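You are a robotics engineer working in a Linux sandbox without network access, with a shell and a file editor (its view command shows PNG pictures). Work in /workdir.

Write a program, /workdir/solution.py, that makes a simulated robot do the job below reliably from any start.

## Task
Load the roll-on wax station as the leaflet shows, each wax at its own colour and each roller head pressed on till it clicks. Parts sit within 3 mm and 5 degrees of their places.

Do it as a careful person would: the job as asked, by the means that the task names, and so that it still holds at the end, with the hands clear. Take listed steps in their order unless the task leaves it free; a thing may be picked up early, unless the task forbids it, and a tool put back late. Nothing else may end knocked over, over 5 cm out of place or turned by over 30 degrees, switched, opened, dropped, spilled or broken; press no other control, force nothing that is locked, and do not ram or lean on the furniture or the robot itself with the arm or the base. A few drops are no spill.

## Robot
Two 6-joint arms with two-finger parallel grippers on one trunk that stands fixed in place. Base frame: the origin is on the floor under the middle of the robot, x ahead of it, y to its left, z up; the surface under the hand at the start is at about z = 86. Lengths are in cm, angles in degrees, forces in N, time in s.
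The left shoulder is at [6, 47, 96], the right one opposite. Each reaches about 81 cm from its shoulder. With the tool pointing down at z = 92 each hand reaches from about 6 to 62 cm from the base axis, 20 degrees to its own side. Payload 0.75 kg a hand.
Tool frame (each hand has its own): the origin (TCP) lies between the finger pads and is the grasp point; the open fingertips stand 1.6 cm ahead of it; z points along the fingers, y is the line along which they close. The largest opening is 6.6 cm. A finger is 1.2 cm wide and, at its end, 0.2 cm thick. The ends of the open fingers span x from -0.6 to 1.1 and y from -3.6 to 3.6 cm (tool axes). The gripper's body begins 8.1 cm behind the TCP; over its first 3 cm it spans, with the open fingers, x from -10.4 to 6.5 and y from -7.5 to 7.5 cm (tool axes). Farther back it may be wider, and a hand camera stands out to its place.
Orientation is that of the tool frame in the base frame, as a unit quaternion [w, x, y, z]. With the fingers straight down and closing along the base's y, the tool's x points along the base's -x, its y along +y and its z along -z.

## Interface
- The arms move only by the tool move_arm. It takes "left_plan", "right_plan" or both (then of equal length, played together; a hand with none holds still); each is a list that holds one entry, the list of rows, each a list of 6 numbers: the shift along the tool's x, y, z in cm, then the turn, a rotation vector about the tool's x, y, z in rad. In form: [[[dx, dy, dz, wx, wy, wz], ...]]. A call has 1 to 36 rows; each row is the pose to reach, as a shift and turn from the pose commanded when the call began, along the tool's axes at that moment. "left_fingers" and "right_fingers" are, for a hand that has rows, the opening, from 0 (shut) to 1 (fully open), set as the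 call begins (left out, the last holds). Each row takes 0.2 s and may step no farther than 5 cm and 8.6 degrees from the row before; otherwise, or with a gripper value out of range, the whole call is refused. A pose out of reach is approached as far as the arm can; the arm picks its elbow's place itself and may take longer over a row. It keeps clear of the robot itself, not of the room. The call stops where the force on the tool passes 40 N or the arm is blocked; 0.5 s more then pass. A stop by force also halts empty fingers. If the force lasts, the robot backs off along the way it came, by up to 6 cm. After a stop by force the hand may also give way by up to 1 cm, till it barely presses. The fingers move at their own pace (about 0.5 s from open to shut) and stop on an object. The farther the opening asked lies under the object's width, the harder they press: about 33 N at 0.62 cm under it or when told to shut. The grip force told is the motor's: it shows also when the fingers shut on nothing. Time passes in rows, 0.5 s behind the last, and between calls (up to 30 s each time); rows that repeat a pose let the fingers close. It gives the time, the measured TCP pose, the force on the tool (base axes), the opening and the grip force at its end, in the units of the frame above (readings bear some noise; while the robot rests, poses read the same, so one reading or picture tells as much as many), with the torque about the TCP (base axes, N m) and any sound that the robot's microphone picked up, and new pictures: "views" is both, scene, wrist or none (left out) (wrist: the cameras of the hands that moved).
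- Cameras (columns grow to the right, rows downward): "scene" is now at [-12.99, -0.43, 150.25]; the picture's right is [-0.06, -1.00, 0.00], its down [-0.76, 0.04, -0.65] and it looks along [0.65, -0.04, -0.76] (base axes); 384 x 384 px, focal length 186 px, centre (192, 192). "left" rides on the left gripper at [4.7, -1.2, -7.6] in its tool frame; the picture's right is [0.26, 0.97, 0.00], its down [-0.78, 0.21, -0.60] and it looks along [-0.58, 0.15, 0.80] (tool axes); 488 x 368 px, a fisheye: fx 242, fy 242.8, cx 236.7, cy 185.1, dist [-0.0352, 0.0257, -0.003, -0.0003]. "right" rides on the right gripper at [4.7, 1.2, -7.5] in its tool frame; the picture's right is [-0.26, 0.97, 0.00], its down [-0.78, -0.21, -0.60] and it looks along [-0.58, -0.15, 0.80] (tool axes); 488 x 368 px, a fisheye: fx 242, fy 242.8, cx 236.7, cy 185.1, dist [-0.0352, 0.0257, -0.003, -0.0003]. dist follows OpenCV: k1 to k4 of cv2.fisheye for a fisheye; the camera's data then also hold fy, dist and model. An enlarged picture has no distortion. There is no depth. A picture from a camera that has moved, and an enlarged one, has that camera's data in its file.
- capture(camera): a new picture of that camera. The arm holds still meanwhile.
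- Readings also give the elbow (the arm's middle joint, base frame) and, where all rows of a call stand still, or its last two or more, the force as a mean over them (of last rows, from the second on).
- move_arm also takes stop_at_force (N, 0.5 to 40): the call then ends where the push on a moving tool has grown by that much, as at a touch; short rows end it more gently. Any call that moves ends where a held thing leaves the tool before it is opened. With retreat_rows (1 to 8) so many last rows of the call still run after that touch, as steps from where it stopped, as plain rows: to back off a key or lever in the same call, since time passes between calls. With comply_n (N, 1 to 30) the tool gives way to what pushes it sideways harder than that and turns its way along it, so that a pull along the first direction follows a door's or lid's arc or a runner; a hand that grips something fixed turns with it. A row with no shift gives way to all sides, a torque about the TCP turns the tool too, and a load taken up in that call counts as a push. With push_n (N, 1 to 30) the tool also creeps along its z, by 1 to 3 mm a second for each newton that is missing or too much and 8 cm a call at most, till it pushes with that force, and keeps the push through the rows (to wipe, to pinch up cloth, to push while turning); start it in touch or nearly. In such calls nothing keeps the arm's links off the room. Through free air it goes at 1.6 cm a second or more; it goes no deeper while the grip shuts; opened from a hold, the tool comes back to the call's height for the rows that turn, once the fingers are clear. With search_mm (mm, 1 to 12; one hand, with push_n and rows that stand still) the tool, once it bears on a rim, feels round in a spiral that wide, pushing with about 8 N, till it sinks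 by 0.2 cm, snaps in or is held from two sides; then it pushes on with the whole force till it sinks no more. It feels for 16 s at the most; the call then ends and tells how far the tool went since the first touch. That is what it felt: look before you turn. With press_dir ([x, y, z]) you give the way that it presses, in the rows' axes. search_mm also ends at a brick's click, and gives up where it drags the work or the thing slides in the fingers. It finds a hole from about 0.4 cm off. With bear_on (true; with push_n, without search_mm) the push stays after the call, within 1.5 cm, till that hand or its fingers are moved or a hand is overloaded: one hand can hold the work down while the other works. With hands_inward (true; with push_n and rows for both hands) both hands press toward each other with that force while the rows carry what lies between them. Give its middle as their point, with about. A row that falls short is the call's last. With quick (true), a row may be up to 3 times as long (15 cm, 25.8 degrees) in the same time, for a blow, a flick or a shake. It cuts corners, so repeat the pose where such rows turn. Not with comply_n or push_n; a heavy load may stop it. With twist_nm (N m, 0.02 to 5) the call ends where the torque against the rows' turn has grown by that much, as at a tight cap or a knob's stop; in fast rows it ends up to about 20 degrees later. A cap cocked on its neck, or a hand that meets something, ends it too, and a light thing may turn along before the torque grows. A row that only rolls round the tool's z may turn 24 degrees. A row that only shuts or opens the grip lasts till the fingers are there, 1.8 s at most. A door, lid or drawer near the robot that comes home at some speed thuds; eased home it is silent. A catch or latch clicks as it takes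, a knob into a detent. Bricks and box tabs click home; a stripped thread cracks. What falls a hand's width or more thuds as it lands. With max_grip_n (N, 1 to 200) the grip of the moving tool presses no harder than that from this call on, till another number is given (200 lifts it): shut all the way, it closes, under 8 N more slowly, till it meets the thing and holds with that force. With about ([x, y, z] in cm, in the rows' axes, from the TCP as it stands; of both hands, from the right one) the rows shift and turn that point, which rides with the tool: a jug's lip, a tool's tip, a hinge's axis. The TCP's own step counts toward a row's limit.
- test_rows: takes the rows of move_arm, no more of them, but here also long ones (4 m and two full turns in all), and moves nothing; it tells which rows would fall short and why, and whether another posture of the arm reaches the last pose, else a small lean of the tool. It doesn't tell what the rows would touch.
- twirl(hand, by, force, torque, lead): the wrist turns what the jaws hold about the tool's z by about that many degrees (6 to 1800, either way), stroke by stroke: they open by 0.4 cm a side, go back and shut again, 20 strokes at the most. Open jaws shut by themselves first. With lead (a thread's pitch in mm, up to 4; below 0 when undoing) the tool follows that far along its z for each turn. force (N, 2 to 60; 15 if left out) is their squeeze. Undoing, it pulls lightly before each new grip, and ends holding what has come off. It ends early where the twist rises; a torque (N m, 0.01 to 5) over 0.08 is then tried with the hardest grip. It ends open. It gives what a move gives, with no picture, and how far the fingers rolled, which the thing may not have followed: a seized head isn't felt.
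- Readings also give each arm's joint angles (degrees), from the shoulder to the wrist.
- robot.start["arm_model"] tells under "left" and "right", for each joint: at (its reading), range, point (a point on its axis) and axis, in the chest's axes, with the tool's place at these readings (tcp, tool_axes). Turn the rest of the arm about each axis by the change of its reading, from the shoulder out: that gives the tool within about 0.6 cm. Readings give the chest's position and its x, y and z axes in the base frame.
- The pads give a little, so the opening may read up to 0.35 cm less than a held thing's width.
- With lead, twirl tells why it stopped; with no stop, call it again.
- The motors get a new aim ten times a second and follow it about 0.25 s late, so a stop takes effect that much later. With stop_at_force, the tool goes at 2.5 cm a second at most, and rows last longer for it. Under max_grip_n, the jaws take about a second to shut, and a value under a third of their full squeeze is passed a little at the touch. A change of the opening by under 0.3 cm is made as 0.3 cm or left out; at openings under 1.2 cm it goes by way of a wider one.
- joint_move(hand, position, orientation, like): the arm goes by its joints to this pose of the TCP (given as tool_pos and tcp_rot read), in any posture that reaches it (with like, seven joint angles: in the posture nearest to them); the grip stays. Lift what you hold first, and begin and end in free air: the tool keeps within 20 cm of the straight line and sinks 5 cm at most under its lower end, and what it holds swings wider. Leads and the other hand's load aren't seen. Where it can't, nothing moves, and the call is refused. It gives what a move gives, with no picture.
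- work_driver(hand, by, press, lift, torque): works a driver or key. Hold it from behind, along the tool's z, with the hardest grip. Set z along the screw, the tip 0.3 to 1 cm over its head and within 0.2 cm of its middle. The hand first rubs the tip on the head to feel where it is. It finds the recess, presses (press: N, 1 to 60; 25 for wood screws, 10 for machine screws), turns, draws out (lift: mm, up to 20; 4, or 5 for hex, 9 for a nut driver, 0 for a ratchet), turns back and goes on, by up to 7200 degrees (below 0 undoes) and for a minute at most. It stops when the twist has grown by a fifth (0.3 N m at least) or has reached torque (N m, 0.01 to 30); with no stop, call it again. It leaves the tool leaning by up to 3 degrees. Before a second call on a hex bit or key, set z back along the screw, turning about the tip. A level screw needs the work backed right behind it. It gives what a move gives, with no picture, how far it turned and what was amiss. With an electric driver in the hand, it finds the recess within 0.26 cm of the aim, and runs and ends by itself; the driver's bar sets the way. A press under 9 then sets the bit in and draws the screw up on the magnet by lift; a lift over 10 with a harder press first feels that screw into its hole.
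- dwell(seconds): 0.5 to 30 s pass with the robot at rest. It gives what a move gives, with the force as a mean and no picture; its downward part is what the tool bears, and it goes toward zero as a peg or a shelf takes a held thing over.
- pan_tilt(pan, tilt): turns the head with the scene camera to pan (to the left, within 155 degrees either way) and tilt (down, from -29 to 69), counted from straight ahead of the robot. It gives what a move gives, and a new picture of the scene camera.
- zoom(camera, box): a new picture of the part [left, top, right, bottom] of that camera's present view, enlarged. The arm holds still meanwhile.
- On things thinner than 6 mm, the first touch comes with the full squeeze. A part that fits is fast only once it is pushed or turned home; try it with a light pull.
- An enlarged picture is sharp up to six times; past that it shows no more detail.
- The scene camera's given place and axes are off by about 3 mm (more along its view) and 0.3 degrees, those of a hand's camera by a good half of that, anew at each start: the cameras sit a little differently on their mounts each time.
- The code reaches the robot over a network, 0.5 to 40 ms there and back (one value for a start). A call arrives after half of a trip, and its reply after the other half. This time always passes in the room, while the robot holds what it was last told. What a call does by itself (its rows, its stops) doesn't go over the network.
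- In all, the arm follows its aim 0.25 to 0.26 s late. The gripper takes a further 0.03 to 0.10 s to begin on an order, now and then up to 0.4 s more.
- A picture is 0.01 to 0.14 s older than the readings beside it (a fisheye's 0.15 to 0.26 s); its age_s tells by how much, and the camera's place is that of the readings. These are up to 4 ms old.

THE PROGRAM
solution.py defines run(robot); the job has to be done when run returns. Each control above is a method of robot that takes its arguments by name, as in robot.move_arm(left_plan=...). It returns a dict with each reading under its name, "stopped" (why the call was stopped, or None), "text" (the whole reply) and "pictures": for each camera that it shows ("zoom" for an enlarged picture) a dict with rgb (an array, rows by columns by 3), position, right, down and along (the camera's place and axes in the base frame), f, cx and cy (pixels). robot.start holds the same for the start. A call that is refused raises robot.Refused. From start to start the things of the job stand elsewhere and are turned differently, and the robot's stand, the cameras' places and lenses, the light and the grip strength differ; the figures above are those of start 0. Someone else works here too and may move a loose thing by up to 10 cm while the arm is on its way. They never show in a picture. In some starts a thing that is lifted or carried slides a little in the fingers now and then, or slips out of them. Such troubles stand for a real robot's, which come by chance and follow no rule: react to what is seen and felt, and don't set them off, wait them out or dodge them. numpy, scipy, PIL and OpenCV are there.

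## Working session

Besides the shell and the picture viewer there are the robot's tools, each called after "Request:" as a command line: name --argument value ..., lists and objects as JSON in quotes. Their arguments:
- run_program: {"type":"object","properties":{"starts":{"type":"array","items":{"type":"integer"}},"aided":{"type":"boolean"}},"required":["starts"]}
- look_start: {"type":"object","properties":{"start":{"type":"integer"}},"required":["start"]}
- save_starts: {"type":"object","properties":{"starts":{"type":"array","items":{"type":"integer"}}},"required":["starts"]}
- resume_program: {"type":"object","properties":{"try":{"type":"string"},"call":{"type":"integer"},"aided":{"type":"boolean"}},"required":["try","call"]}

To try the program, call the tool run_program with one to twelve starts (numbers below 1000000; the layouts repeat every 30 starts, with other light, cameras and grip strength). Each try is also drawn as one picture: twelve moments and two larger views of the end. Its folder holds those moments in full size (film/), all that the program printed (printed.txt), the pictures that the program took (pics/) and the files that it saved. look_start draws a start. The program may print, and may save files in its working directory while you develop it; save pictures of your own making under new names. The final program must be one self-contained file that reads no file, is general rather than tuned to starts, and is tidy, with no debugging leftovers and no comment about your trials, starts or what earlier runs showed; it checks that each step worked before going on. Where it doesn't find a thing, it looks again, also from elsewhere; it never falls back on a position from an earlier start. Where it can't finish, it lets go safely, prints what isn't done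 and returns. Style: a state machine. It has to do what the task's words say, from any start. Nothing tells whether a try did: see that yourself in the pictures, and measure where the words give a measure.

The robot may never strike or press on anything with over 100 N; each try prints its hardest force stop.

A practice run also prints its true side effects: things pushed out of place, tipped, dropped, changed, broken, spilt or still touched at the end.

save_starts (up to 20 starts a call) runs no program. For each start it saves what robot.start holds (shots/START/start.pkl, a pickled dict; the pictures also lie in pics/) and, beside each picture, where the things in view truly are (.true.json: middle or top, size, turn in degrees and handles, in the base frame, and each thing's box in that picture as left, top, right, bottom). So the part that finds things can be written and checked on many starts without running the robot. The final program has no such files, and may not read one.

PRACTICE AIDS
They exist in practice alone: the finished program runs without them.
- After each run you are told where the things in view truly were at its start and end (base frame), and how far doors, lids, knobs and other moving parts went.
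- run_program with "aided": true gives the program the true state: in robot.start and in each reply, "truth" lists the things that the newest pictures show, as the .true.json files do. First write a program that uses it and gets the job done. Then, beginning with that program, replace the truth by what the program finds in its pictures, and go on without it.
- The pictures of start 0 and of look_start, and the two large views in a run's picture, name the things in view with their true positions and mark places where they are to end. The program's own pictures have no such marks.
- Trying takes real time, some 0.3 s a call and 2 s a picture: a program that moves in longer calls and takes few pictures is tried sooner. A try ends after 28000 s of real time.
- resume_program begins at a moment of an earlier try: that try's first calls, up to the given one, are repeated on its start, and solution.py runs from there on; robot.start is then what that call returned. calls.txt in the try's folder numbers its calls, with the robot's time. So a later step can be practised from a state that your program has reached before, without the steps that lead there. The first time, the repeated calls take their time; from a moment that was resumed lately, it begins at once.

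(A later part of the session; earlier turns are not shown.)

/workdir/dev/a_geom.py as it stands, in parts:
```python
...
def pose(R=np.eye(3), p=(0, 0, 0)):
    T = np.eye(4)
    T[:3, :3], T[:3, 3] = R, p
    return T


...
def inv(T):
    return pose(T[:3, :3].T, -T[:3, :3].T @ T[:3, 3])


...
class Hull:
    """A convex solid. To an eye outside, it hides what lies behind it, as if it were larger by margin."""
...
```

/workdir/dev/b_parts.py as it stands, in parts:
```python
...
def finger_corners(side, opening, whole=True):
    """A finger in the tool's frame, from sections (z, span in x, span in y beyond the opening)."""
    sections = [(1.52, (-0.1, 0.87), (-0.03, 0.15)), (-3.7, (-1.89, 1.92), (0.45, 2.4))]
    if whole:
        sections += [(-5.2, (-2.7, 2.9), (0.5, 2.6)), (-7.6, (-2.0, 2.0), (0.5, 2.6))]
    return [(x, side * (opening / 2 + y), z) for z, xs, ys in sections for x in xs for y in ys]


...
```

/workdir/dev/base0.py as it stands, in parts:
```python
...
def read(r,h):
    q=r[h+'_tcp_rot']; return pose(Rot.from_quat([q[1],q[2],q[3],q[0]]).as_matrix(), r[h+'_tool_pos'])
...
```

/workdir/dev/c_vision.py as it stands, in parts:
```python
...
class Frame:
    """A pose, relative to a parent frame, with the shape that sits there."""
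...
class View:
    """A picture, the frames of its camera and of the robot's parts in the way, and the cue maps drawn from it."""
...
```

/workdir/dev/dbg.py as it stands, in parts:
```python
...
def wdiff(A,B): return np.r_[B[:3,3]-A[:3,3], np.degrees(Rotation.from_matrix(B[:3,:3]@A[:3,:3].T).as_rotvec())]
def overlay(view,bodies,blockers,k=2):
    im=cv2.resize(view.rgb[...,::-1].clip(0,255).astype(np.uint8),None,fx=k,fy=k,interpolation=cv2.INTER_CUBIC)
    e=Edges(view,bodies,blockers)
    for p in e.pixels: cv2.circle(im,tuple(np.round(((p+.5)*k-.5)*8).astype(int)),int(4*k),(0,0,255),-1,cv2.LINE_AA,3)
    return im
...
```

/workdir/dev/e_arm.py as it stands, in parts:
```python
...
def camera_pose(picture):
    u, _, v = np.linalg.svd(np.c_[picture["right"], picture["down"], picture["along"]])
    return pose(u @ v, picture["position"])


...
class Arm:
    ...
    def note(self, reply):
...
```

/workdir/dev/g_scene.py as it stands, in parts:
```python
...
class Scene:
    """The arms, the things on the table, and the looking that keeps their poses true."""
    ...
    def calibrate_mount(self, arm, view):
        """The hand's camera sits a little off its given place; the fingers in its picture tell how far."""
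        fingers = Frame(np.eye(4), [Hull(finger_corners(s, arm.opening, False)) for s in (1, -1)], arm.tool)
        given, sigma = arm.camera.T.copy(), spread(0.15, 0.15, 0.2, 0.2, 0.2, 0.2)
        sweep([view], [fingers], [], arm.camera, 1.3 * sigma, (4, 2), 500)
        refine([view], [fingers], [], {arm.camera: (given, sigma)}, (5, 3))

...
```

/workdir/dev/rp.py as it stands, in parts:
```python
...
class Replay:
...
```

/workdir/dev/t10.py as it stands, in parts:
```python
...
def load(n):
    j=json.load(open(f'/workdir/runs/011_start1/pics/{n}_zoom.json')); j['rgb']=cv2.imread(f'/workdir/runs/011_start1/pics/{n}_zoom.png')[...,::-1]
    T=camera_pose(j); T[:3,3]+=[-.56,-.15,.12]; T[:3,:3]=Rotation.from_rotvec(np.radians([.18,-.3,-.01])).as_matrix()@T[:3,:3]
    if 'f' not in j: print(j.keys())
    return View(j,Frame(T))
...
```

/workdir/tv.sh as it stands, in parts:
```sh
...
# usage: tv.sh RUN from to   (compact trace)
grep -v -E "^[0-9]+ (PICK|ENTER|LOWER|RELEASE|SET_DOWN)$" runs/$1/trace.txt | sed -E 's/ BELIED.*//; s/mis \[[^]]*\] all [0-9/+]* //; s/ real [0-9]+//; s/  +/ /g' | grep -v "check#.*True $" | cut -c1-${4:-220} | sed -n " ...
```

```bash
cd /workdir; cat dev/dbg.py dev/dbg2.py dev/rp.py dev/ed.py dev/drop.py
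```

```text
import pickle,sys,json,time
sys.path.insert(0,'/workdir')
from tools import mont
np.set_printoptions(formatter={'float':lambda x:f'{x:.2f}'.rstrip('0').rstrip('.').replace('-0.','-.').replace('0.','.',1 if abs(x)<1 else 0) or '0'},linewidth=200)
def wdiff(A,B): return np.r_[B[:3,3]-A[:3,3], np.degrees(Rotation.from_matrix(B[:3,:3]@A[:3,:3].T).as_rotvec())]
def overlay(view,bodies,blockers,k=2):
    im=cv2.resize(view.rgb[...,::-1].clip(0,255).astype(np.uint8),None,fx=k,fy=k,interpolation=cv2.INTER_CUBIC)
    e=Edges(view,bodies,blockers)
    for p in e.pixels: cv2.circle(im,tuple(np.round(((p+.5)*k-.5)*8).astype(int)),int(4*k),(0,0,255),-1,cv2.LINE_AA,3)
    return im
def tcol(n): return 'honey' if 'honey' in n or 'yellow' in n else 'rose' if 'rose' in n or 'pink' in n else 'azulene'
def truth_things(things):
    out=[]
    for t in things:
        n=t['name']
        if 'size' not in t: continue
        k='dock' if 'dock' in n else 'tray' if 'parts tray' in n else 'heater' if 'cartridge' in n else 'refill' if 'refill' in n else 'head' if 'roller head' in n else 'cover' if 'dust' in n else None
        if k is None: continue
        R=rot('z',t['yaw'])@rot('x',t['tilt'])
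        f=Thing(k,tcol(n) if k in('refill','head') else ''); f.T=pose(R,t['centre'])@shift(0,0,-t['size'][2]/2); f.t=t; f.located=True
        if k=='tray': f.T[2,3]=TABLE
        out.append(f)
    return out
COUNT=[0]
def nodes(sc): return [sc.dock,sc.tray]+sc.parts+[a.hold for a in sc.arms]
def snap(sc):
    N=nodes(sc); ix=lambda f:None if f is None else N.index(f)
    return dict(things=[(t.T.copy(),ix(t.parent),t.located,t.last_seen,t.home,t.clicked) for t in N[:14]],stacks=[[ix(t) for t in s] for s in sc.stacks],cam=sc.camera.T.copy(),lens={k:v for k,v in sc.lens.items() if k!='rgb'},lev=sc.levelled,searches=sc.searches,
      arms=[(list(a.sightings),a.tool.T.copy(),a.hold.T.copy(),a.camera.T.copy(),ix(a.load),{k:v for k,v in a.reply.items() if k.startswith(a.side) or k=='stopped'}) for a in sc.arms])
def unsnap(sc,d):
    N=nodes(sc); ob=lambda i:None if i is None else N[i]
    for t,v in zip(N,d['things']): t.T,t.parent,t.located,t.last_seen,t.home,t.clicked=v[0].copy(),ob(v[1]),*v[2:]
    sc.stacks=[[N[i] for i in s] for s in d['stacks']]; sc.camera.T=d['cam'].copy(); sc.levelled=d['lev']; sc.searches=d.get('searches',0); sc.lens={**sc.lens,**d.get('lens',{k:v for k,v in [l for l in sc.robot.log if l[0]=='pan_tilt'][0][1]['pictures']['scene'].items() if k!='rgb'})}
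    for a,v in zip(sc.arms,d['arms']): a.sightings=list(v[0]); a.note(v[5]); a.tool.T,a.hold.T,a.camera.T,a.load=v[1].copy(),v[2].copy(),v[3].copy(),ob(v[4]); a.aim=a.q+SAG
import traceback,builtins
TR=open('trace.txt','w'); NOW=[0,time.time()]
def tr(*a): print(f'{NOW[0]:.0f}',*a,file=TR,flush=True)
def cs(c): return '+'.join(f'{f:.0f}/{d:.0f}' for f,d in c)
class Rec:
    def __init__(s,robot): s.r=robot; s.start=robot.start; s.Refused=robot.Refused; s.log=[('start',s.strip(robot.start))]; s.keys=set(s.start)
    def strip(s,r): return {k:({c:{a:b for a,b in p.items() if a!='rgb'} for c,p in v.items()} if k=='pictures' else v) for k,v in r.items()}
    def __getattr__(s,n):
        def f(**k):
            r=getattr(s.r,n)(**k); s.log.append((n,s.strip(r))); NOW[0]=r.get('time_s',NOW[0])
            new={k:v for k,v in r.items() if k not in s.keys and not any(w in k for w in('joints allow','times; it','mean force','taken','stop','text'))}
            if new or r.get('stopped'): tr('REPLY',len(s.log)-1,r.get('stopped'),new)
            return r
        return f
    def save(s): pickle.dump(s.log,open('log.pkl','wb')); pickle.dump(SNAPS,open('snaps.pkl','wb'))
LAST={}; LASTS={}
_refine=refine
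def refine(views,bodies,blockers,priors,*a):
    t=_refine(views,bodies,blockers,priors,*a); LAST.update(views=views,priors=priors,tally=t); return t
def wrap(cls,name,after):
    f=getattr(cls,name)
    def g(self,*a,**k):
        r=f(self,*a,**k); after(self,r,*a,**k); return r
    setattr(cls,name,g)
def save_views(sc,views,tag):
    n=COUNT[0]; COUNT[0]+=1
    ims=[overlay(v,sc.things,sc.things,1) for v in views]; h=max(i.shape[0] for i in ims)
    cv2.imwrite(f'look{n:03d}.jpg',np.hstack([np.pad(i,((0,h-i.shape[0]),(0,0),(0,0))) for i in ims]),[1,88]); return f'{tag}#{n}'
def a_look(sc,t,arm,points,movers,doubt=1):
    s=f"  {save_views(sc,LAST['views'],'look')} {arm.side[0]} mis {arm.sightings[-1][1].round(1)} all {cs(sum(t.values()))}"
    for f,(T,sg) in LAST['priors'].items():
        v=to_vector(inv(T)@f.T); body=arm.load if f is arm.hold else arm.fingers[0] if f is arm.tool else f
        s+=f' | {"hold" if f is arm.hold else "tool" if f is arm.tool else f.kind} {v[:3]}{np.degrees(v[3:]).round(1)} {cs(t[body]) if body in t else ""}'
    s+=''.join(f' BELIED {b.name} {cs(t[b])}' for b in sc.things if belied(t[b]) and b.kind!='tray' and b.home is None)
    tr(s)
wrap(Scene,'look',a_look)
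wrap(Scene,'look_down',lambda sc,v,arm,p:tr(' ',save_views(sc,[v],'down'),arm.side,arm.sightings[-1][1].round(1),cs(sum(LAST['tally'].values()))))
wrap(Scene,'check',lambda sc,ok:tr(' ',save_views(sc,LAST['views'],'check'),ok,' '.join(f"{b.name[:1]}{b.kind[:4]}:{c.sum(0)[0]:.0f}/{c.sum(0)[1]:.0f}" for b,c in LAST['tally'].items() if c.sum(0)[0]<.7*c.sum(0)[1])))
wrap(Scene,'find_missing',lambda sc,r,views,kinds:tr(' ',save_views(sc,views,'find'),kinds,'missing',[t.name for t in sc.missing if t.kind in kinds]))
wrap(Scene,'lose',lambda sc,r,t:tr('  LOST',t.name,t.last_seen))
def a_find(sc,r,views,t,hits):
    if t.located and t.last_seen is not None: tr('  FOUND',t.name,t.middle,'up',t.world[2,:3])
wrap(Scene,'find',a_find)
JOB=[None]; SNAPS=[]
def snapping(cls,name):
    f=getattr(cls,name)
    def g(self,*a,**k):
        a=a+tuple(k.values()); sc=getattr(self,'scene',self); N=nodes(sc)
        args=(sc.arms.index(a[0]),a[1],[N.index(m) for m in a[2]],*a[3:]) if name=='look' else a
        SNAPS.append((name,COUNT[0],len(sc.robot.log),args,snap(sc))); return f(self,*a)
    setattr(cls,name,g)
for n in('look','check','search'): snapping(Scene,n)
snapping(Job,'choose_move')
def a_contact(tag):
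    def f(arm,r,*a,**k):
        j=JOB[0]
        if arm.load and j.move and (tag=='steer' or k.get('free') is False):
            tr('   ',tag,wdiff(j.over_seat(MOUTH) if j.move.final else j.move.goal,arm.load.world),'F',arm.force,'w',arm.opening)
    return f
wrap(Arm,'go',a_contact('go')); wrap(Arm,'steer',a_contact('steer'))
def a_choose(j,ok,kind):
    m=j.move
    if ok: tr('MOVE',m.part.name,m.part.middle,m.arm.side,'final' if m.final else 'to',m.goal[:3,3],f'tilt {np.degrees(np.arcsin(-(m.part.world@m.grip.take)[2,0])):.0f} w {m.grip.width} cost {m.cost:.1f} call {len(j.robot.log)-1} real {time.time()-NOW[1]:.0f}')
wrap(Job,'choose_move',a_choose)
wrap(Arm,'touch_down',lambda a,r,*k:r or tr('   NOTOUCH'))
def state_logger(name):
    f=getattr(Job,name)
    def g(self):
        tr(name.upper())
        try: return f(self)
        except Exception as e: tr('TROUBLE',repr(e)); raise
    setattr(Job,name,g)
for n in 'search pick set_down enter lower press release recover finish'.split(): state_logger(n)
def run(robot):
    robot=Rec(robot)
    try:
        JOB[0]=Job(robot); JOB[0].run()
    finally: robot.save(); print(f'real {time.time()-NOW[1]:.0f} s, moves {JOB[0].moves}, troubles {JOB[0].troubles}')
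import glob,os
for f in 'a_geom.py b_parts.py c_vision.py d_kin.py e_arm.py f_plan.py g_scene.py dbg.py'.split()+(['h_job.py'] if 'class Job' in open('/workdir/dev/h_job.py').read() else []): exec(compile(open('/workdir/dev/'+f).read(),f,'exec'))
from layouts import things as true_list
class Done(BaseException): pass
class Replay:
    Refused=KeyError
    def __init__(s,run):
        s.dir=glob.glob(f'/workdir/runs/{run}')[0]; s.log=pickle.load(open(s.dir+'/log.pkl','rb')); s.k=1; s.n=int(s.dir.split('start')[-1])
        files=sorted([f for f in glob.glob(s.dir+'/pics/*.png') if not os.path.basename(f).startswith('000')],key=lambda f:int(os.path.basename(f).split('_')[0]))
        s.start=s.log[0][1]
        for c,p in s.start['pictures'].items(): p['rgb']=cv2.imread(f'{s.dir}/pics/000_{c}.png')[...,::-1]
        for n,r in s.log[1:]:
            for c,p in r.get('pictures',{}).items(): p['file']=files.pop(0) if files else None
    def next(s,n):
        if n=='move_arm' and (s.k>=len(s.log) or s.log[s.k][0]!=n): return s.last
        while s.k<len(s.log) and s.log[s.k][0]!=n:
            if s.log[s.k][0]=='move_arm' and getattr(s,'scene',None):
                for a in s.scene.arms: a.note(s.log[s.k][1])
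            s.k+=1
        if s.k>=len(s.log): raise Done
        r=s.log[s.k][1]; s.k+=1
        if n=='move_arm': s.last=r
        return {**r,'pictures':{c:{**p,'rgb':cv2.imread(p['file'])[...,::-1]} for c,p in r.get('pictures',{}).items()}}
    def __getattr__(s,n):
        if n in('scene','last','snaps'): raise AttributeError
        return lambda **k:s.next(n)
def errors(sc,n):
    B=truth_things(true_list(n%30)); pairs=[]
    for t in sc.things:
        b=min([b for b in B if b.name==t.name],key=lambda b:np.linalg.norm(b.middle-t.middle)); pairs.append((t,b)); B.remove(b)
    P=np.array([t.middle for t,b in pairs]); Q=np.array([b.middle for t,b in pairs]); d=np.median(P-Q,0); out=[]
    for t,b in pairs:
        ang=min(gap(b.T,t.world)[1],gap(b.T@HALF_TURN,t.world)[1] if t.kind!='dock' else 999); out.append((t.name,np.linalg.norm((t.middle-b.middle-d)),ang))
    return d,out
def restore(run,name,n,r=None):
    r=r or Replay(run); r.k=1; sc=Scene(r); r.scene=sc
    if not hasattr(r,'snaps'): r.snaps=pickle.load(open(r.dir+'/snaps.pkl','rb'))
    _,_,r.k,args,d=[s for s in r.snaps if s[0]==name and s[1]<=n][-1]; unsnap(sc,d); r.last=[l[1] for l in r.log[:r.k] if 'left_tool_pos' in l[1]][-1]
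    if name=='look': N=nodes(sc); args=(sc.arms[args[0]],args[1],[N[i] for i in args[2]],*args[3:])
    return sc,args
def sub(f,a,b,n=1):
    s=open(f).read(); assert s.count(a)>=1,(f,a); open(f,'w').write(s.replace(a,b) if n==0 else s.replace(a,b,n))
def between(f,a,b,new):
    s=open(f).read(); i=s.index(a); j=s.index(b,i); open(f,'w').write(s[:i]+new+s[j:])
DROP={}
_travel=Arm.travel
def travel(arm,room,target,opening=None):
    j=JOB[0]
    if not DROP:
        DROP['rng']=rng=np.random.default_rng(int(abs(arm.robot.start['right_tool_pos'][0])*1000)+SEED); DROP['todo']={k:int(rng.integers(0,3)) for k in rng.permutation(ORDER)[:3]}
    rng=DROP['rng']
    if arm.load and j.move.part is arm.load and arm.load.kind in DROP['todo']:
        DROP['todo'][arm.load.kind]-=1
        if DROP['todo'][arm.load.kind]<0:
            del DROP['todo'][arm.load.kind]
            poses=room.route(arm,arm.cloud(),arm.tool.T,target)
            if rng.random()<.6:
                arm.rise(rng.uniform(3,7)); T=arm.tool.T@from_vector(np.r_[0,0,0,np.radians([rng.uniform(-8,8),rng.uniform(-20,20),0])]); arm.go(T)
            else: arm.follow(poses[:max(3,int(len(poses)*rng.uniform(.25,.8)))])
            tr('DROP',arm.load.name,arm.load.middle,'low',round(arm.load.corners[:,2].min()-TABLE,1),'up',arm.load.world[2,:3]); print('DROP',arm.load.name,arm.load.middle)
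            arm.set_fingers(arm.opening+1.5,5); arm.set_fingers(0.0,4)
            raise Trouble('dropped')
    return _travel(arm,room,target,opening)
Arm.travel=travel
SEED=0
```

```bash
cd /workdir; sed -E 's/ BELIED.*//; s/  +/ /g' runs/019_start75/trace.txt | cut -c1-260 | sed -n 1,110p
```

```text
0 SEARCH
14 find#0 ('dock', 'tray') missing []
14 find#1 ('refill', 'heater') missing []
57 down#2 right [-.5 -.9 -.9 2.3 2.4 -1.4] 719/1006
70 down#3 left [.5 -.5 .7 -1.5 0 3] 1064/1301
70 find#4 ('heater', 'refill', 'head', 'cover') missing ['cover']
111 down#5 right [-.7 -.4 -1 2.4 2.3 -1.8] 744/1010
123 down#6 left [.6 -.1 -.1 -1.6 .6 3.1] 942/1117
123 find#7 ('heater', 'refill', 'head', 'cover') missing []
123 MOVE heater [42.63 -.98 91.3] left final [39.12 18.32 87.41] tilt 40 w 3.7 cost 1.6 call 25 real 462
123 PICK
140 check#8 True 
140 look#9 l mis [.6 -0 0 -2.1 .5 3.5] all 604/742+1198/1285 | heater [.01 -.05 .01][-.2 -.2 -.5] 143/145+174/176 | tool [-.04 0 .1][.3 -.3 .1] 48/90+67/78
145 ENTER
149 check#10 True hheat:117/291
149 look#11 l mis [.8 .1 -.1 -2.1 .7 3.4] all 511/701+726/794 | dock [0 0 0][-.1 0 .2] 57/60+373/399 | tool [.03 .08 -.01][.2 -.1 -.2] 5/43+10/32 | hold [-0 .02 .61][.1 -.5 0] 139/147+160/166
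152 look#12 l mis [.7 0 0 -2.1 .6 3.3] all 487/731+719/792 | dock [-0 -.01 .01][-.1 .1 -0] 62/75+357/393 | tool [-.02 -.03 .01][-.1 0 -0] 14/42+16/33 | hold [.01 0 -0][0 -.1 -0] 145/152+156/164
158 go [.04 -.06 -.48 .01 .11 .29] F [3.2 -1.4 4.6] w 3.63
158 LOWER
160 go [.04 -.09 -1.65 -.13 .03 .22] F [1.1 .6 4.4] w 3.63
160 steer [0 -.03 -1.9 -.06 .05 .05] F [-.1 -.3 3] w 3.63
161 steer [.01 -.02 -1.99 -.06 -.16 -.04] F [2.8 -.7 5.1] w 3.63
162 steer [.06 -.08 -1.99 -.24 -.14 .05] F [-.3 .2 7.9] w 3.63
162 steer [.06 -.07 -2 -.23 -.08 .2] F [-3.6 1.8 8.1] w 3.63
163 steer [.06 -.11 -2 -.39 -.09 .2] F [.3 1 8.7] w 3.63
164 steer [.06 -.1 -2 -.32 -.07 .02] F [2.5 .6 14.4] w 3.63
164 RELEASE
164 go [.03 -.08 -1.98 -.24 .07 .14] F [-.4 .2 -.8] w 3.63
168 look#13 l mis [.7 .1 -.1 -2.1 .8 3.2] all 881/1353+760/841 | heater [-.03 -.05 -.01][-.1 -.1 -.2] 148/153+146/153 | tool [.04 .01 .02][.2 .1 -.1] 53/93+47/96
168 check#14 True 
168 MOVE heater [39.6 -11.2 91.3] right to [42.02 2.02 86.4] tilt 30 w 3.7 cost 8.5 call 62 real 508
168 PICK
184 check#15 True hheat:102/168
184 look#16 r mis [-.5 -.4 -.7 2.8 2 -.9] all 325/459+1297/1405 | heater [.17 -.02 .01][.1 .3 -1.1] 158/162+61/85 | tool [.33 .2 .17][-.3 .4 .6] 39/88+0/0
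189 SET_DOWN
201 check#17 True hheat:36/126
201 look#18 r mis [-.1 -1.9 1.6 .6 1 -.1] all 217/475+836/954 | tool [.48 .21 -.01][1.3 1.2 .6] 18/52+59/95 | hold [.3 -.03 -.49][.3 -2.3 -.8] 80/176+105/120
205 go [.19 .18 .68 .46 -.37 -.13] F [8.3 8.5 8.8] w 3.66
206 steer [.19 .18 .68 .55 -.41 .36] F [7.1 7.5 6.8] w 3.66
206 steer [.19 .06 .66 .37 -.35 .13] F [5.1 4.5 8.9] w 3.66
207 steer [.15 .04 .66 .31 -.25 .07] F [3.6 3.1 6] w 3.63
208 steer [.09 .03 .63 .11 -.21 -.09] F [4.6 2.3 9] w 3.63
208 steer [-.04 -.06 .62 -.13 .03 -.03] F [-4.1 -6.1 4.9] w 3.63
209 steer [-.05 -.07 .61 -.13 -.01 .13] F [5.2 3.9 12] w 3.63
210 go [-.06 -.13 .62 -.29 -.01 .13] F [-7.6 -9.9 -3.6] w 3.63
214 look#19 r mis [-.3 -1.5 1.3 1.2 1.1 -.8] all 402/726+983/1105 | heater [-.02 -.35 .08][-.1 -0 .5] 103/166+143/160 | tool [-.01 -.01 .17][-.4 -.2 -.4] 36/86+83/95
214 check#20 True 
214 MOVE heater [42.31 1.92 91.38] left final [39.45 26.31 87.42] tilt 30 w 3.7 cost 0.9 call 95 real 554
214 PICK
229 check#21 True 
229 look#22 l mis [.5 -.1 .1 -1.7 .4 3.2] all 593/695+1072/1133 | heater [-0 -.2 -.05][-.1 -0 -.6] 167/167+178/182 | tool [0 .01 -.02][-.2 .1 -0] 52/91+53/53
234 ENTER
241 check#23 True 
241 look#24 l mis [.9 .1 -.1 -2.1 .7 3.3] all 433/527+862/944 | dock [.01 -.01 .01][-.2 .1 -0] 134/138+454/484 | tool [.07 .08 -.06][-.1 -0 -.2] 4/30+0/22 | hold [-.03 .03 .02][-.4 -.3 -0] 157/170+145/158
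247 look#25 l mis [.8 .1 -.1 -2.1 .7 3.3] all 452/613+820/898 | dock [-.01 .01 -.01][-.2 .2 .1] 158/165+407/437 | tool [.02 .02 -.03][-.1 0 0] 1/30+2/23 | hold [-.01 0 0][.1 .1 -.1] 169/171+149/157
252 go [-.05 .01 -.49 .19 .22 -.19] F [.6 -.3 3.3] w 3.63
252 LOWER
253 go [-.06 -0 -1.62 .15 .16 -.02] F [2.6 -.6 4.3] w 3.63
254 steer [-.02 -.04 -1.77 .15 .32 -.06] F [1.4 -.4 5] w 3.63
254 steer [0 -.1 -1.97 -.36 -.06 -.1] F [6.9 -.7 8.2] w 3.63
255 steer [.01 -.13 -1.98 -.54 -.04 -.02] F [4.7 1.4 10] w 3.63
255 RELEASE
256 go [.01 -.13 -1.97 -.54 -.04 -.02] F [.8 .6 -1.4] w 3.63
259 look#26 l mis [.9 .2 -.1 -2.2 .7 3.4] all 828/1216+865/969 | heater [-.03 -.02 -.02][-.1 -0 -.1] 159/160+141/156 | tool [.01 .03 .04][.1 -.1 0] 42/90+54/96
259 check#27 True 
259 MOVE heater [38.66 -20.54 91.3] right to [42.02 2.02 86.4] tilt 30 w 3.7 cost 10.7 call 129 real 604
259 PICK
275 check#28 True 
275 look#29 r mis [-1.3 -1 .5 2.7 -.1 -.8] all 390/746+1260/1446 | heater [-.02 0 .01][-.1 0 -1] 122/168+176/185 | tool [.37 .61 .35][.3 1.6 .6] 32/83+37/39
278 look#30 r mis [-.6 -3.4 4.6 2 -4.2 -1.8] all 279/616+1254/1399 | heater [.02 .08 .03][.1 -.1 2] 74/171+104/131 | tool [.05 -.25 .34][-2.1 1.8 -1.7] 32/87+35/46
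282 SET_DOWN
285 REPLY 142 None {'right hand out of reach, approached as far as the arm can': 'row 10 (row 10: joint 5 at its end (1 is at the shoulder); short by 1.8 cm and 2.0 degrees)'}
295 check#31 True hheat:29/72
295 look#32 r mis [-.6 -1 1.1 1.9 .5 -1] all 175/310+741/798 | tool [.3 .01 .42][.4 -0 -.6] 18/95+0/0 | hold [-.45 -.26 .49][-1.5 2.8 -.4] 150/171+66/71
310 go [2.94 -1.95 -1.8 -2.31 -1.53 -5.6] F [-10.4 -10.4 -2.5] w 3.63
310 NOTOUCH
311 go [5.69 -3.68 -2.68 -3.83 -3.31 -11.05] F [-.9 -1.1 5.6] w 3.63
316 look#33 r mis [.2 -1.1 .1 -0 2.2 -1] all 131/334+654/846 | heater [-.26 -.25 -.3][6.2 2.5 -.7] 9/81+31/197 | tool [-.07 .12 .05][.1 1 -1.5] 42/95+83/83
316 LOST heater [44.18 .11 90.97]
316 check#34 True 
316 SEARCH
327 FOUND heater [41.87 -3 88.26] up [-.08 1 -.01]
327 find#35 ('refill', 'heater') missing []
327 MOVE rose refill [34.52 1.44 92] right to [38.42 -20.48 86.4] tilt 30 w 2.2 cost 1.3 call 165 real 690
327 PICK
347 check#36 True 
347 look#37 r mis [-.8 -1 .9 2.3 .6 -2] all 627/1044+1037/1138 | refill [.01 -.01 -.02][.1 0 -.5] 75/104+182/192 | tool [-.02 -.36 .26][-.5 -1.2 .4] 34/95+78/95
352 SET_DOWN
361 check#38 True rrefi:16/115
361 look#39 r mis [-1.8 -1.3 .6 2.1 2 -2.3] all 693/993+1138/1303 | tool [.73 -.17 -.36][0 0 .4] 16/93+52/95 | hold [-.44 -.3 .07][-.6 -.5 .5] 127/180+112/117
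366 go [.06 -.07 .32 -.12 -.12 -.26] F [2.4 .4 4.5] w 2.14
366 steer [-.09 .23 .07 .41 -.02 .52] F [-.4 .3 2.7] w 2.14
367 steer [-.1 .22 .04 .41 -.03 .52] F [-4.8 -1.5 2.4] w 2.14
368 steer [-.03 .25 .02 .38 .13 -.62] F [1.7 -.3 8.2] w 2.14
368 steer [-.04 .21 0 .2 .12 -.54] F [-3.6 -1.7 8.2] w 2.14
369 steer [-.02 .21 0 .21 -.3 .35] F [-7.1 -1.8 9.4] w 2.14
370 go [-.02 .2 .03 .15 -.24 .45] F [-4 -2.1 -2.5] w 2.14
374 look#40 r mis [-1.8 -1.4 .8 2.4 1.8 -2.5] all 681/1050+1181/1408 | refill [-.05 .04 -.01][-.2 -.1 1] 156/200+75/86 | tool [.03 .03 -0][.1 -.2 -0] 32/95+52/96
374 check#41 True 
374 MOVE azulene refill [33.77 -8.36 91.99] right to [27.62 -20.48 86.4] tilt 20 w 2.2 cost 1.9 call 196 real 743
374 PICK
383 check#42 True 
383 look#43 r mis [-.8 -1.8 1.1 1.8 1.3 -1.6] all 782/1099+1045/1213 | refill [-0 -.02 .02][-.4 .1 .9] 138/151+191/192 | tool [.18 .15 -.33][.2 0 -.1] 42/95+45/95
389 SET_DOWN
396 check#44 True arefi:72/136
396 look#45 r mis [-.2 -1.3 0 2.4 1.6 -1.3] all 967/1384+839/927 | tool [.14 .26 -.08][-.4 -.2 -.2] 16/93+0/0 | hold [.05 -.12 -.19][-.3 -.6 -.6] 62/172+89/134
401 look#46 r mis [-.2 -1.4 -0 2.6 2 -1.6] all 732/1014+685/736 | tool [.12 .25 -.21][-.3 .2 -.2] 13/93+0/0 | hold [-.02 -.19 .04][-1.2 .2 -.6] 108/179+98/105
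404 go [.02 .09 .31 .03 .01 .25] F [.8 1.9 4.4] w 2.14
405 steer [-.07 -0 .09 -0 .13 .21] F [2.3 1.5 3.9] w 2.14
406 steer [-.01 .01 .05 .12 -.05 -.39] F [.7 1.5 7.8] w 2.14
```

```bash
cd /workdir; cat mo.py; python3 mo.py 2 019_start75:18,29,30,32; cd dev; OMP_NUM_THREADS=1 python3 - <<'E'
import pickle,numpy as np
np.set_printoptions(precision=1,suppress=True,linewidth=200)
L=pickle.load(open('/workdir/runs/019_start75/log.pkl','rb'))
for k in range(129,158):
    n,r=L[k]
    if 'right_tool_pos' in r: print(k,n,r['time_s'],np.array(r['right_tool_pos']),np.array(r['right_joint angles']),np.array(r['right_contact_force']),r['right_grip_width'])
    else: print(k,n)
print(L[0][1]['arm_model']['right']['range'])
print(L[142][1]['text'][:900])
E
sed -n 140,156p /workdir/runs/019_start75/calls.txt | cut -c1-200
```

```text
import cv2,numpy as np,sys
# mo.py cols RUN:n,n RUN:n ...
cols=int(sys.argv[1]); ims=[]
for a in sys.argv[2:]:
    run,ns=a.split(':')
    for n in ns.split(','):
        i=cv2.imread(f'runs/{run}/look{int(n):03d}.jpg'); cv2.putText(i,f'{run} {n}',(4,16),0,.55,(255,0,0),2); ims.append(i)
W=min(1900//cols,max(i.shape[1] for i in ims))
ims=[cv2.resize(i,None,fx=min(1,W/i.shape[1]),fy=min(1,W/i.shape[1]),interpolation=cv2.INTER_AREA) for i in ims]
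rows=[]
for k in range(0,len(ims),cols):
    r=ims[k:k+cols]; h=max(i.shape[0] for i in r)
    r=np.hstack([np.pad(i,((0,h-i.shape[0]),(0,max(0,W-i.shape[1])),(0,0)))[:,:W] for i in r]); rows.append(np.pad(r,((0,0),(0,W*cols-r.shape[1]),(0,0))))
cv2.imwrite('v/a.png',np.vstack(rows))
129 zoom
130 move_arm 268.1 [ 24.6 -38.5 116.2] [ 25.8 -26.6   0.   95.7  -1.5 109.3  27. ] [1.6 1.1 0.3] 5.12
131 move_arm 275.3 [ 39.6 -19.9 101.4] [ 45.5  33.6   0.   54.5 -16.4 117.7 150.9] [8.8 9.6 5. ] 5.12
132 zoom
133 zoom
134 zoom
135 zoom
136 zoom
137 move_arm 278.1 [ 38.9 -20.   98.5] [ 46.2  33.7   0.   60.4 -15.8 113.7 153.7] [2.2 2.8 5.7] 5.12
138 zoom
139 zoom
140 move_arm 280.5 [ 39.  -19.9  95.4] [ 46.   35.9   0.   62.9 -15.3 110.5 154. ] [2.3 2.2 4.4] 5.12
141 move_arm 282.2 [ 39.  -20.   95.3] [ 45.9  36.1   0.   62.9 -15.2 110.6 154.1] [-6.7 -7.   1.6] 3.66
142 move_arm 284.8 [ 38.2 -20.5 106.6] [ 46.3  31.    0.   49.  -17.7 125.3 149.7] [ 1.6  0.7 -7.2] 3.66
143 move_arm 292.6 [ 53.  -16.6 106.8] [ 43.9  30.4   0.   51.8 -32.5  82.3  13.4] [-8.5 -8.4 -8.7] 3.66
144 move_arm 295.3 [ 53.6 -21.   97.9] [ 37.5  26.3   0.   73.5 -27.5  65.5  17.4] [ 4.6  7.  16.8] 3.66
145 zoom
146 zoom
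147 zoom
148 zoom
149 zoom
150 move_arm 304.3 [51.  -5.3 93.4] [ 41.5  35.7   0.   65.7   5.2  50.1 -32.5] [-12.7 -12.2  -0.9] 3.63
151 move_arm 306.0 [51.  -4.6 93. ] [ 41.7  36.8   0.   64.8   6.7  49.3 -34.3] [3.4 1.3 7.7] 3.63
152 move_arm 310.5 [44.9  0.2 93.1] [ 45.6  37.3   0.   64.2  18.9  53.4 -47. ] [-10.4 -10.4  -2.5] 3.63
153 move_arm 311.3 [47.3 -1.2 92.2] [ 44.3  38.    0.   64.4  14.5  50.9 -42.1] [-0.9 -1.1  5.6] 3.63
154 move_arm 313.6 [47.2 -1.1 92.2] [ 44.4  38.    0.   64.4  14.4  50.9 -42.1] [-2.3 -1.5  0.1] 5.15
155 move_arm 315.7 [49.7 -3.2 95.7] [ 42.9  38.    0.   56.9   7.7  59.  -34.4] [ 0.7  0.8 -6.6] 5.15
156 zoom
157 zoom
[[-175.0, 175.0], [-104.0, 70.0], [0.0, 0.0], [2.0, 178.0], [-175.0, 175.0], [-105.0, 126.0], [-175.0, 175.0]]
time_s: 284.8
left_tool_pos: [24.04, 38.31, 117.37]
left_tcp_rot: [0.024, -0.028, 0.999, 0.005]
left_contact_force: [1.9, -0.6, -0.3]
left_moment: [-0.1, -0.12, -0.12]
left_grip_width: 5.12
left_gripper_force: 0.1
left_joint angles: [27.6, -26.9, 0.0, 93.6, -2.0, 111.3, 30.0]
left_elbow: [-1.29, 50.8, 125.42]
right_tool_pos: [38.19, -20.46, 106.58]
right_tcp_rot: [0.171, 0.793, 0.551, -0.194]
right_contact_force: [1.6, 0.7, -7.2]
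right_moment: [0.21, -0.11, 0.1]
right_grip_width: 3.66
right_gripper_force: 30.9
right_joint angles: [46.3, 31.0, 0.0, 49.0, -17.7, 125.3, 149.7]
right_elbow: [20.21, -32.09, 118.69]
right hand out of reach, approached as far as the arm can: row 10 (row 10: joint 5 at its end (1 is at the shoulder); short by 1.8 cm and 2.0 degrees)
right joints allow a turn about the tool's z of: [20.0, -320.0]
chest position: [-0.02, -0.01, 96.0]
chest axes: [[1.0, 0.0, 0.0], 
140 280.5 s move_arm
141 282.2 s move_arm
142 284.8 s move_arm
143 292.6 s move_arm
144 295.3 s move_arm
145 295.3 s zoom
146 295.3 s zoom
147 295.3 s zoom
148 295.8 s zoom
149 295.8 s zoom
150 304.3 s move_arm
151 306.0 s move_arm
152 310.5 s move_arm
153 311.3 s move_arm
154 313.6 s move_arm
155 315.7 s move_arm
156 315.8 s zoom
```

View /workdir/v/a.png

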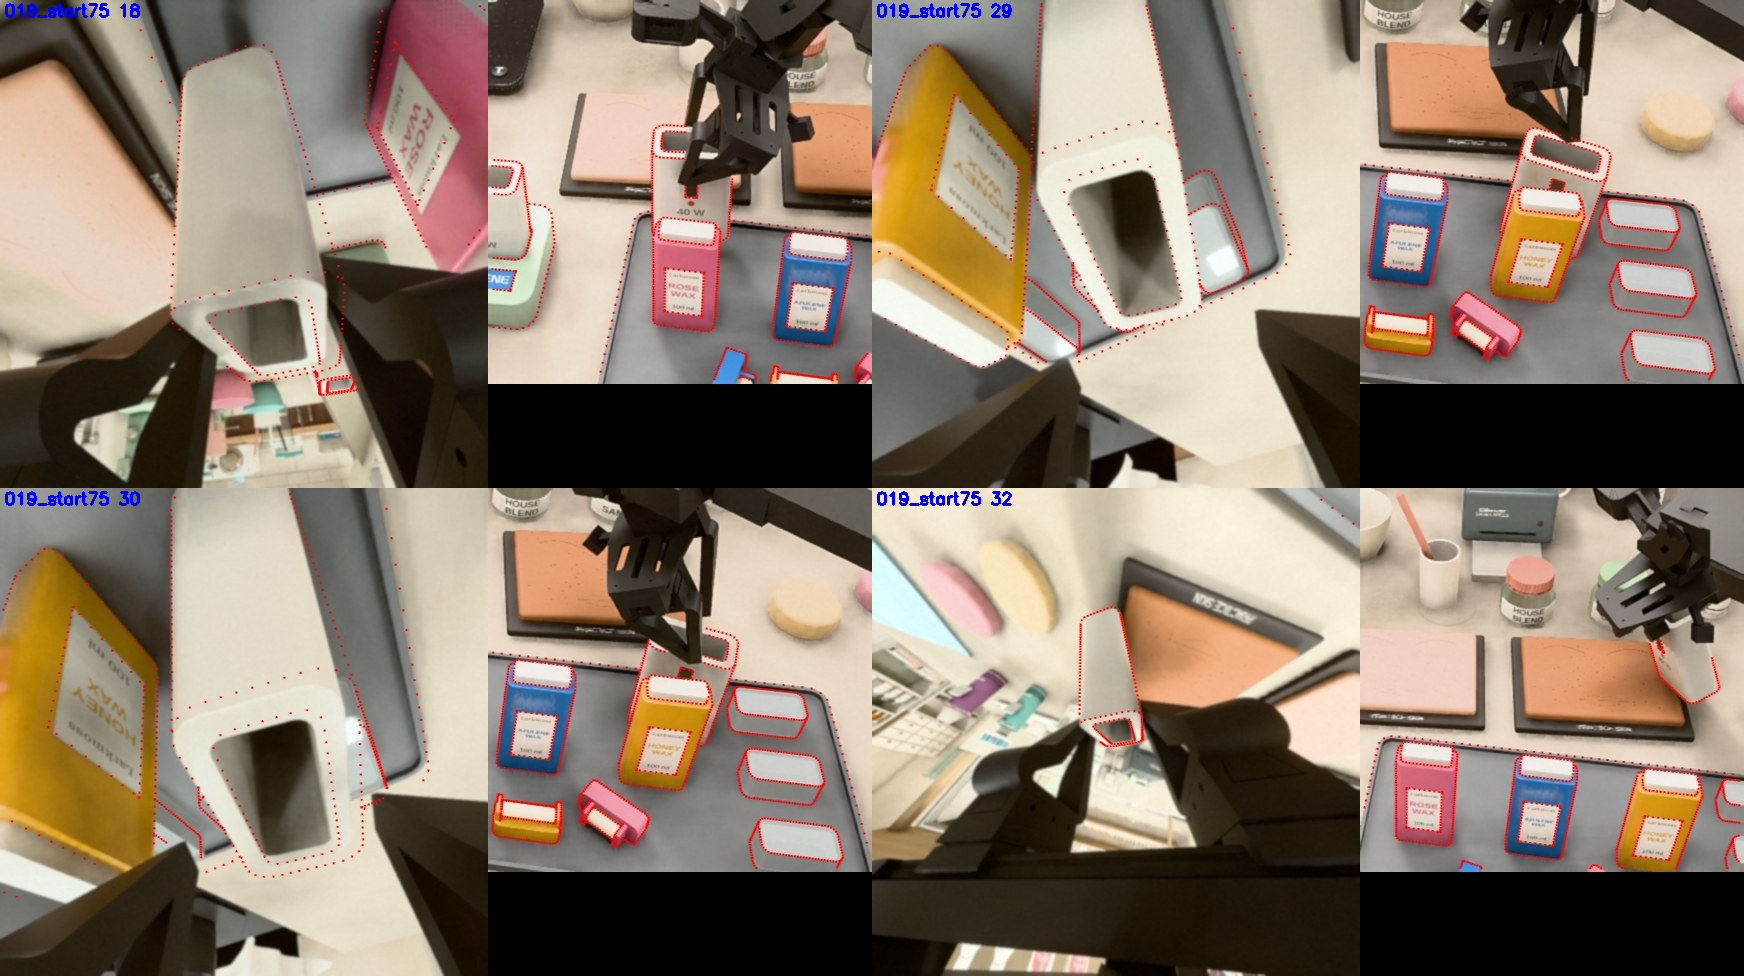

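```bash
cd /workdir/dev; cat > y1.py <<'E'
exec(open('rp.py').read())
import sys
for run in sorted(glob.glob('/workdir/runs/01[689]_*')):
    if not os.path.exists(run+'/snaps.pkl'): continue
    log=pickle.load(open(run+'/log.pkl','rb')); S=pickle.load(open(run+'/snaps.pkl','rb'))
    st=log[0][1]; out=[]
    for k,side in enumerate(('left','right')):
        w,x,y,z=st[side+'_tcp_rot']; T=pose(Rotation.from_quat([x,y,z,w]).as_matrix(),st[side+'_tool_pos'])
        given=inv(T)@camera_pose(st['pictures'][side]); cal=S[-1][4]['arms'][k][3]
        out.append(f'{side[0]} given {given[:3,3]} d {wdiff(given,cal)}')
    print(os.path.basename(run),*out)
E
OMP_NUM_THREADS=1 python3 y1.py
```

```text
016_start0 l given [4.74 -1.21 -7.53] d [-.04 .01 .04 -0 .02 -.06] r given [4.68 1.27 -7.55] d [-.05 -.01 .01 -.01 -0 .02]
016_start12 l given [4.68 -1.29 -7.53] d [.1 .06 -.07 .02 -.01 -.05] r given [4.74 1.22 -7.56] d [-.1 -.01 .25 -.01 .02 .02]
016_start13 l given [4.71 -1.2 -7.53] d [-.08 .04 -.09 -.07 .01 .04] r given [4.67 1.29 -7.58] d [-.1 .09 .01 -.04 .05 -.05]
016_start14 l given [4.75 -1.26 -7.53] d [-.16 -.14 .29 .03 .06 .08] r given [4.73 1.23 -7.53] d [.14 .01 .08 -.02 .06 .04]
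016_start2 l given [4.72 -1.31 -7.54] d [.08 .31 .11 -.06 .01 -.11] r given [4.76 1.22 -7.59] d [-.06 .04 -.29 -.1 -.07 .19]
016_start4 l given [4.76 -1.24 -7.53] d [.24 .11 -.16 -.07 .06 0] r given [4.69 1.32 -7.59] d [.06 .09 -.05 -.05 -0 .09]
016_start6 l given [4.75 -1.21 -7.49] d [.13 -.14 -.34 .05 -.02 -.04] r given [4.7 1.3 -7.58] d [.04 .13 -.09 -.02 -.01 -.04]
016_start7 l given [4.7 -1.3 -7.52] d [0 .06 .07 .09 .04 -.17] r given [4.74 1.21 -7.56] d [.02 .09 -.12 -.03 0 .03]
016_start8 l given [4.72 -1.23 -7.55] d [-.04 .08 0 .08 .02 -.15] r given [4.71 1.29 -7.58] d [-.13 -.21 .16 .07 -0 .02]
016_start9 l given [4.75 -1.25 -7.53] d [-.09 .01 .07 .06 .01 -.08] r given [4.71 1.27 -7.58] d [-.16 -.13 .22 .01 .01 .06]
018_start31 l given [4.7 -1.26 -7.51] d [.14 -.14 -.18 .1 .04 -.11] r given [4.73 1.27 -7.59] d [-.1 -.03 .34 -.1 -.01 .1]
018_start33 l given [4.69 -1.3 -7.51] d [.11 .16 -.17 -.05 .05 -.11] r given [4.73 1.22 -7.57] d [-.11 -.01 .16 -.05 .03 .07]
018_start35 l given [4.65 -1.23 -7.53] d [.28 -.14 -.13 .05 .05 -.04] r given [4.68 1.24 -7.57] d [.38 .09 -.31 -.15 .06 .25]
018_start38 l given [4.69 -1.21 -7.53] d [.19 -.13 -.21 .09 .06 -.12] r given [4.68 1.25 -7.57] d [0 -.15 -.02 .04 -.05 .09]
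018_start40 l given [4.71 -1.3 -7.52] d [-.04 -.04 -.08 .11 .01 -.21] r given [4.73 1.23 -7.56] d [-.24 -.06 .24 .01 -.03 .08]
018_start41 l given [4.76 -1.24 -7.51] d [-.12 -.07 .18 .11 .03 -.11] r given [4.73 1.3 -7.57] d [.07 -.19 .02 .03 .04 .13]
018_start42 l given [4.68 -1.22 -7.56] d [-.05 -.18 .06 .13 -.01 -.08] r given [4.64 1.25 -7.56] d [0 .08 .22 -.03 .05 -.03]
018_start45 l given [4.65 -1.25 -7.56] d [.18 .13 -.16 .02 .01 -.13] r given [4.69 1.19 -7.56] d [.1 .16 -.19 -.24 .08 .39]
018_start46 l given [4.7 -1.2 -7.52] d [.11 .03 -.1 -.03 .05 -.01] r given [4.68 1.26 -7.58] d [.29 .01 -.25 .05 .02 .06]
018_start47 l given [4.72 -1.28 -7.55] d [.01 .09 -.12 .03 .01 -.16] r given [4.75 1.24 -7.55] d [.29 -.06 -.28 -0 .04 .08]
018_start48 l given [4.77 -1.28 -7.55] d [-0 .07 .05 .03 .05 -.16] r given [4.73 1.28 -7.55] d [-.04 .14 -.03 -.07 0 .03]
018_start49 l given [4.75 -1.24 -7.55] d [.03 .01 -.13 .09 -.02 -.23] r given [4.74 1.28 -7.54] d [.1 -.15 .31 -.01 .07 .1]
019_start49 l given [4.75 -1.24 -7.55] d [.04 .01 -.14 .09 -.02 -.23] r given [4.74 1.28 -7.54] d [.1 -.15 .31 -.01 .04 .11]
019_start60 l given [4.72 -1.21 -7.5] d [.29 -.09 -.1 -.03 .1 .04] r given [4.72 1.27 -7.55] d [-.19 -.02 .22 -0 .01 -.01]
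019_start62 l given [4.67 -1.23 -7.53] d [-.06 .14 .25 .03 .08 -.14] r given [4.67 1.22 -7.58] d [.05 -.08 -.06 .01 .01 .06]
019_start63 l given [4.73 -1.21 -7.52] d [.23 -.13 -.45 .03 .05 -.13] r given [4.71 1.28 -7.55] d [.07 .03 -.01 .04 .07 -.01]
019_start64 l given [4.7 -1.29 -7.53] d [-.05 .05 -.06 .09 -.03 -.18] r given [4.73 1.18 -7.55] d [-.16 .12 -.09 -.13 -.04 .2]
019_start66 l given [4.68 -1.21 -7.51] d [.1 -.17 -.1 .11 .05 -.09] r given [4.69 1.27 -7.57] d [-.3 -.28 .25 -.02 -.06 .21]
019_start67 l given [4.66 -1.21 -7.52] d [.13 .04 -.17 .03 -.02 -.13] r given [4.64 1.24 -7.54] d [0 -.04 -.13 -.06 .01 .18]
019_start69 l given [4.69 -1.25 -7.52] d [.17 .2 .01 .01 .02 -.14] r given [4.68 1.25 -7.56] d [.28 .1 -.16 -.03 .04 .06]
019_start73 l given [4.73 -1.22 -7.52] d [.33 .1 -.3 -0 .06 -.1] r given [4.73 1.31 -7.57] d [-.07 -.13 .1 -.04 .08 .13]
019_start74 l given [4.71 -1.31 -7.55] d [-.23 .03 .31 .01 .02 .04] r given [4.75 1.23 -7.55] d [.01 -0 -.12 -.04 -.03 .11]
019_start75 l given [4.75 -1.26 -7.53] d [-.04 -.05 -.12 -.02 -.02 -.03] r given [4.79 1.29 -7.55] d [-.32 -.41 .55 .35 .01 -.63]
019_start79 l given [4.71 -1.31 -7.54] d [.12 .07 -.05 -.04 .02 -.02] r given [4.75 1.21 -7.54] d [.11 -.13 -.22 -.03 -.03 .15]
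```

```bash
cd /workdir/dev; cat > y2.py <<'E'
exec(open('rp.py').read())
import sys
def mount_data(run,side):
    r=Replay(run); sc=Scene(r); arm=sc.arms[side=='right']
    k=[i for i,l in enumerate(r.log) if l[0]=='capture' and side in l[1]['pictures']]
    out=[]
    for i in k:
        last=[l[1] for l in r.log[:i+1] if side+'_tool_pos' in l[1]][-1]
        p=r.log[i][1]['pictures'][side]; out.append(({**p,'rgb':cv2.imread(p['file'])[...,::-1]},last))
    return sc,arm,out
if __name__=='__main__':
    ims=[]
    for a in sys.argv[1:]:
        run,side=a.split(':'); sc,arm,out=mount_data(run,side); p,last=out[0]; arm.note(last); given=arm.camera.T.copy()
        fingers = Frame(np.eye(4), [Hull(finger_corners(s, arm.opening, False)) for s in (1, -1)], arm.tool)
        v=View(p,arm.camera); a0=overlay(v,[fingers],[],2)
        sc.calibrate_mount(arm,v); a1=overlay(v,[fingers],[],2); print(a,wdiff(given,arm.camera.T))
        ims.append(np.hstack([a0[330:],a1[330:]]))
    cv2.imwrite('/workdir/v/a.png',np.vstack(ims))
E
OMP_NUM_THREADS=1 python3 y2.py 019_start75:right 019_start66:right 019_start63:left
```

```text
019_start75:right [-.32 -.41 .55 .35 .01 -.63]
019_start66:right [-.3 -.28 .25 -.02 -.06 .21]
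019_start63:left [.23 -.13 -.45 .03 .05 -.13]
```

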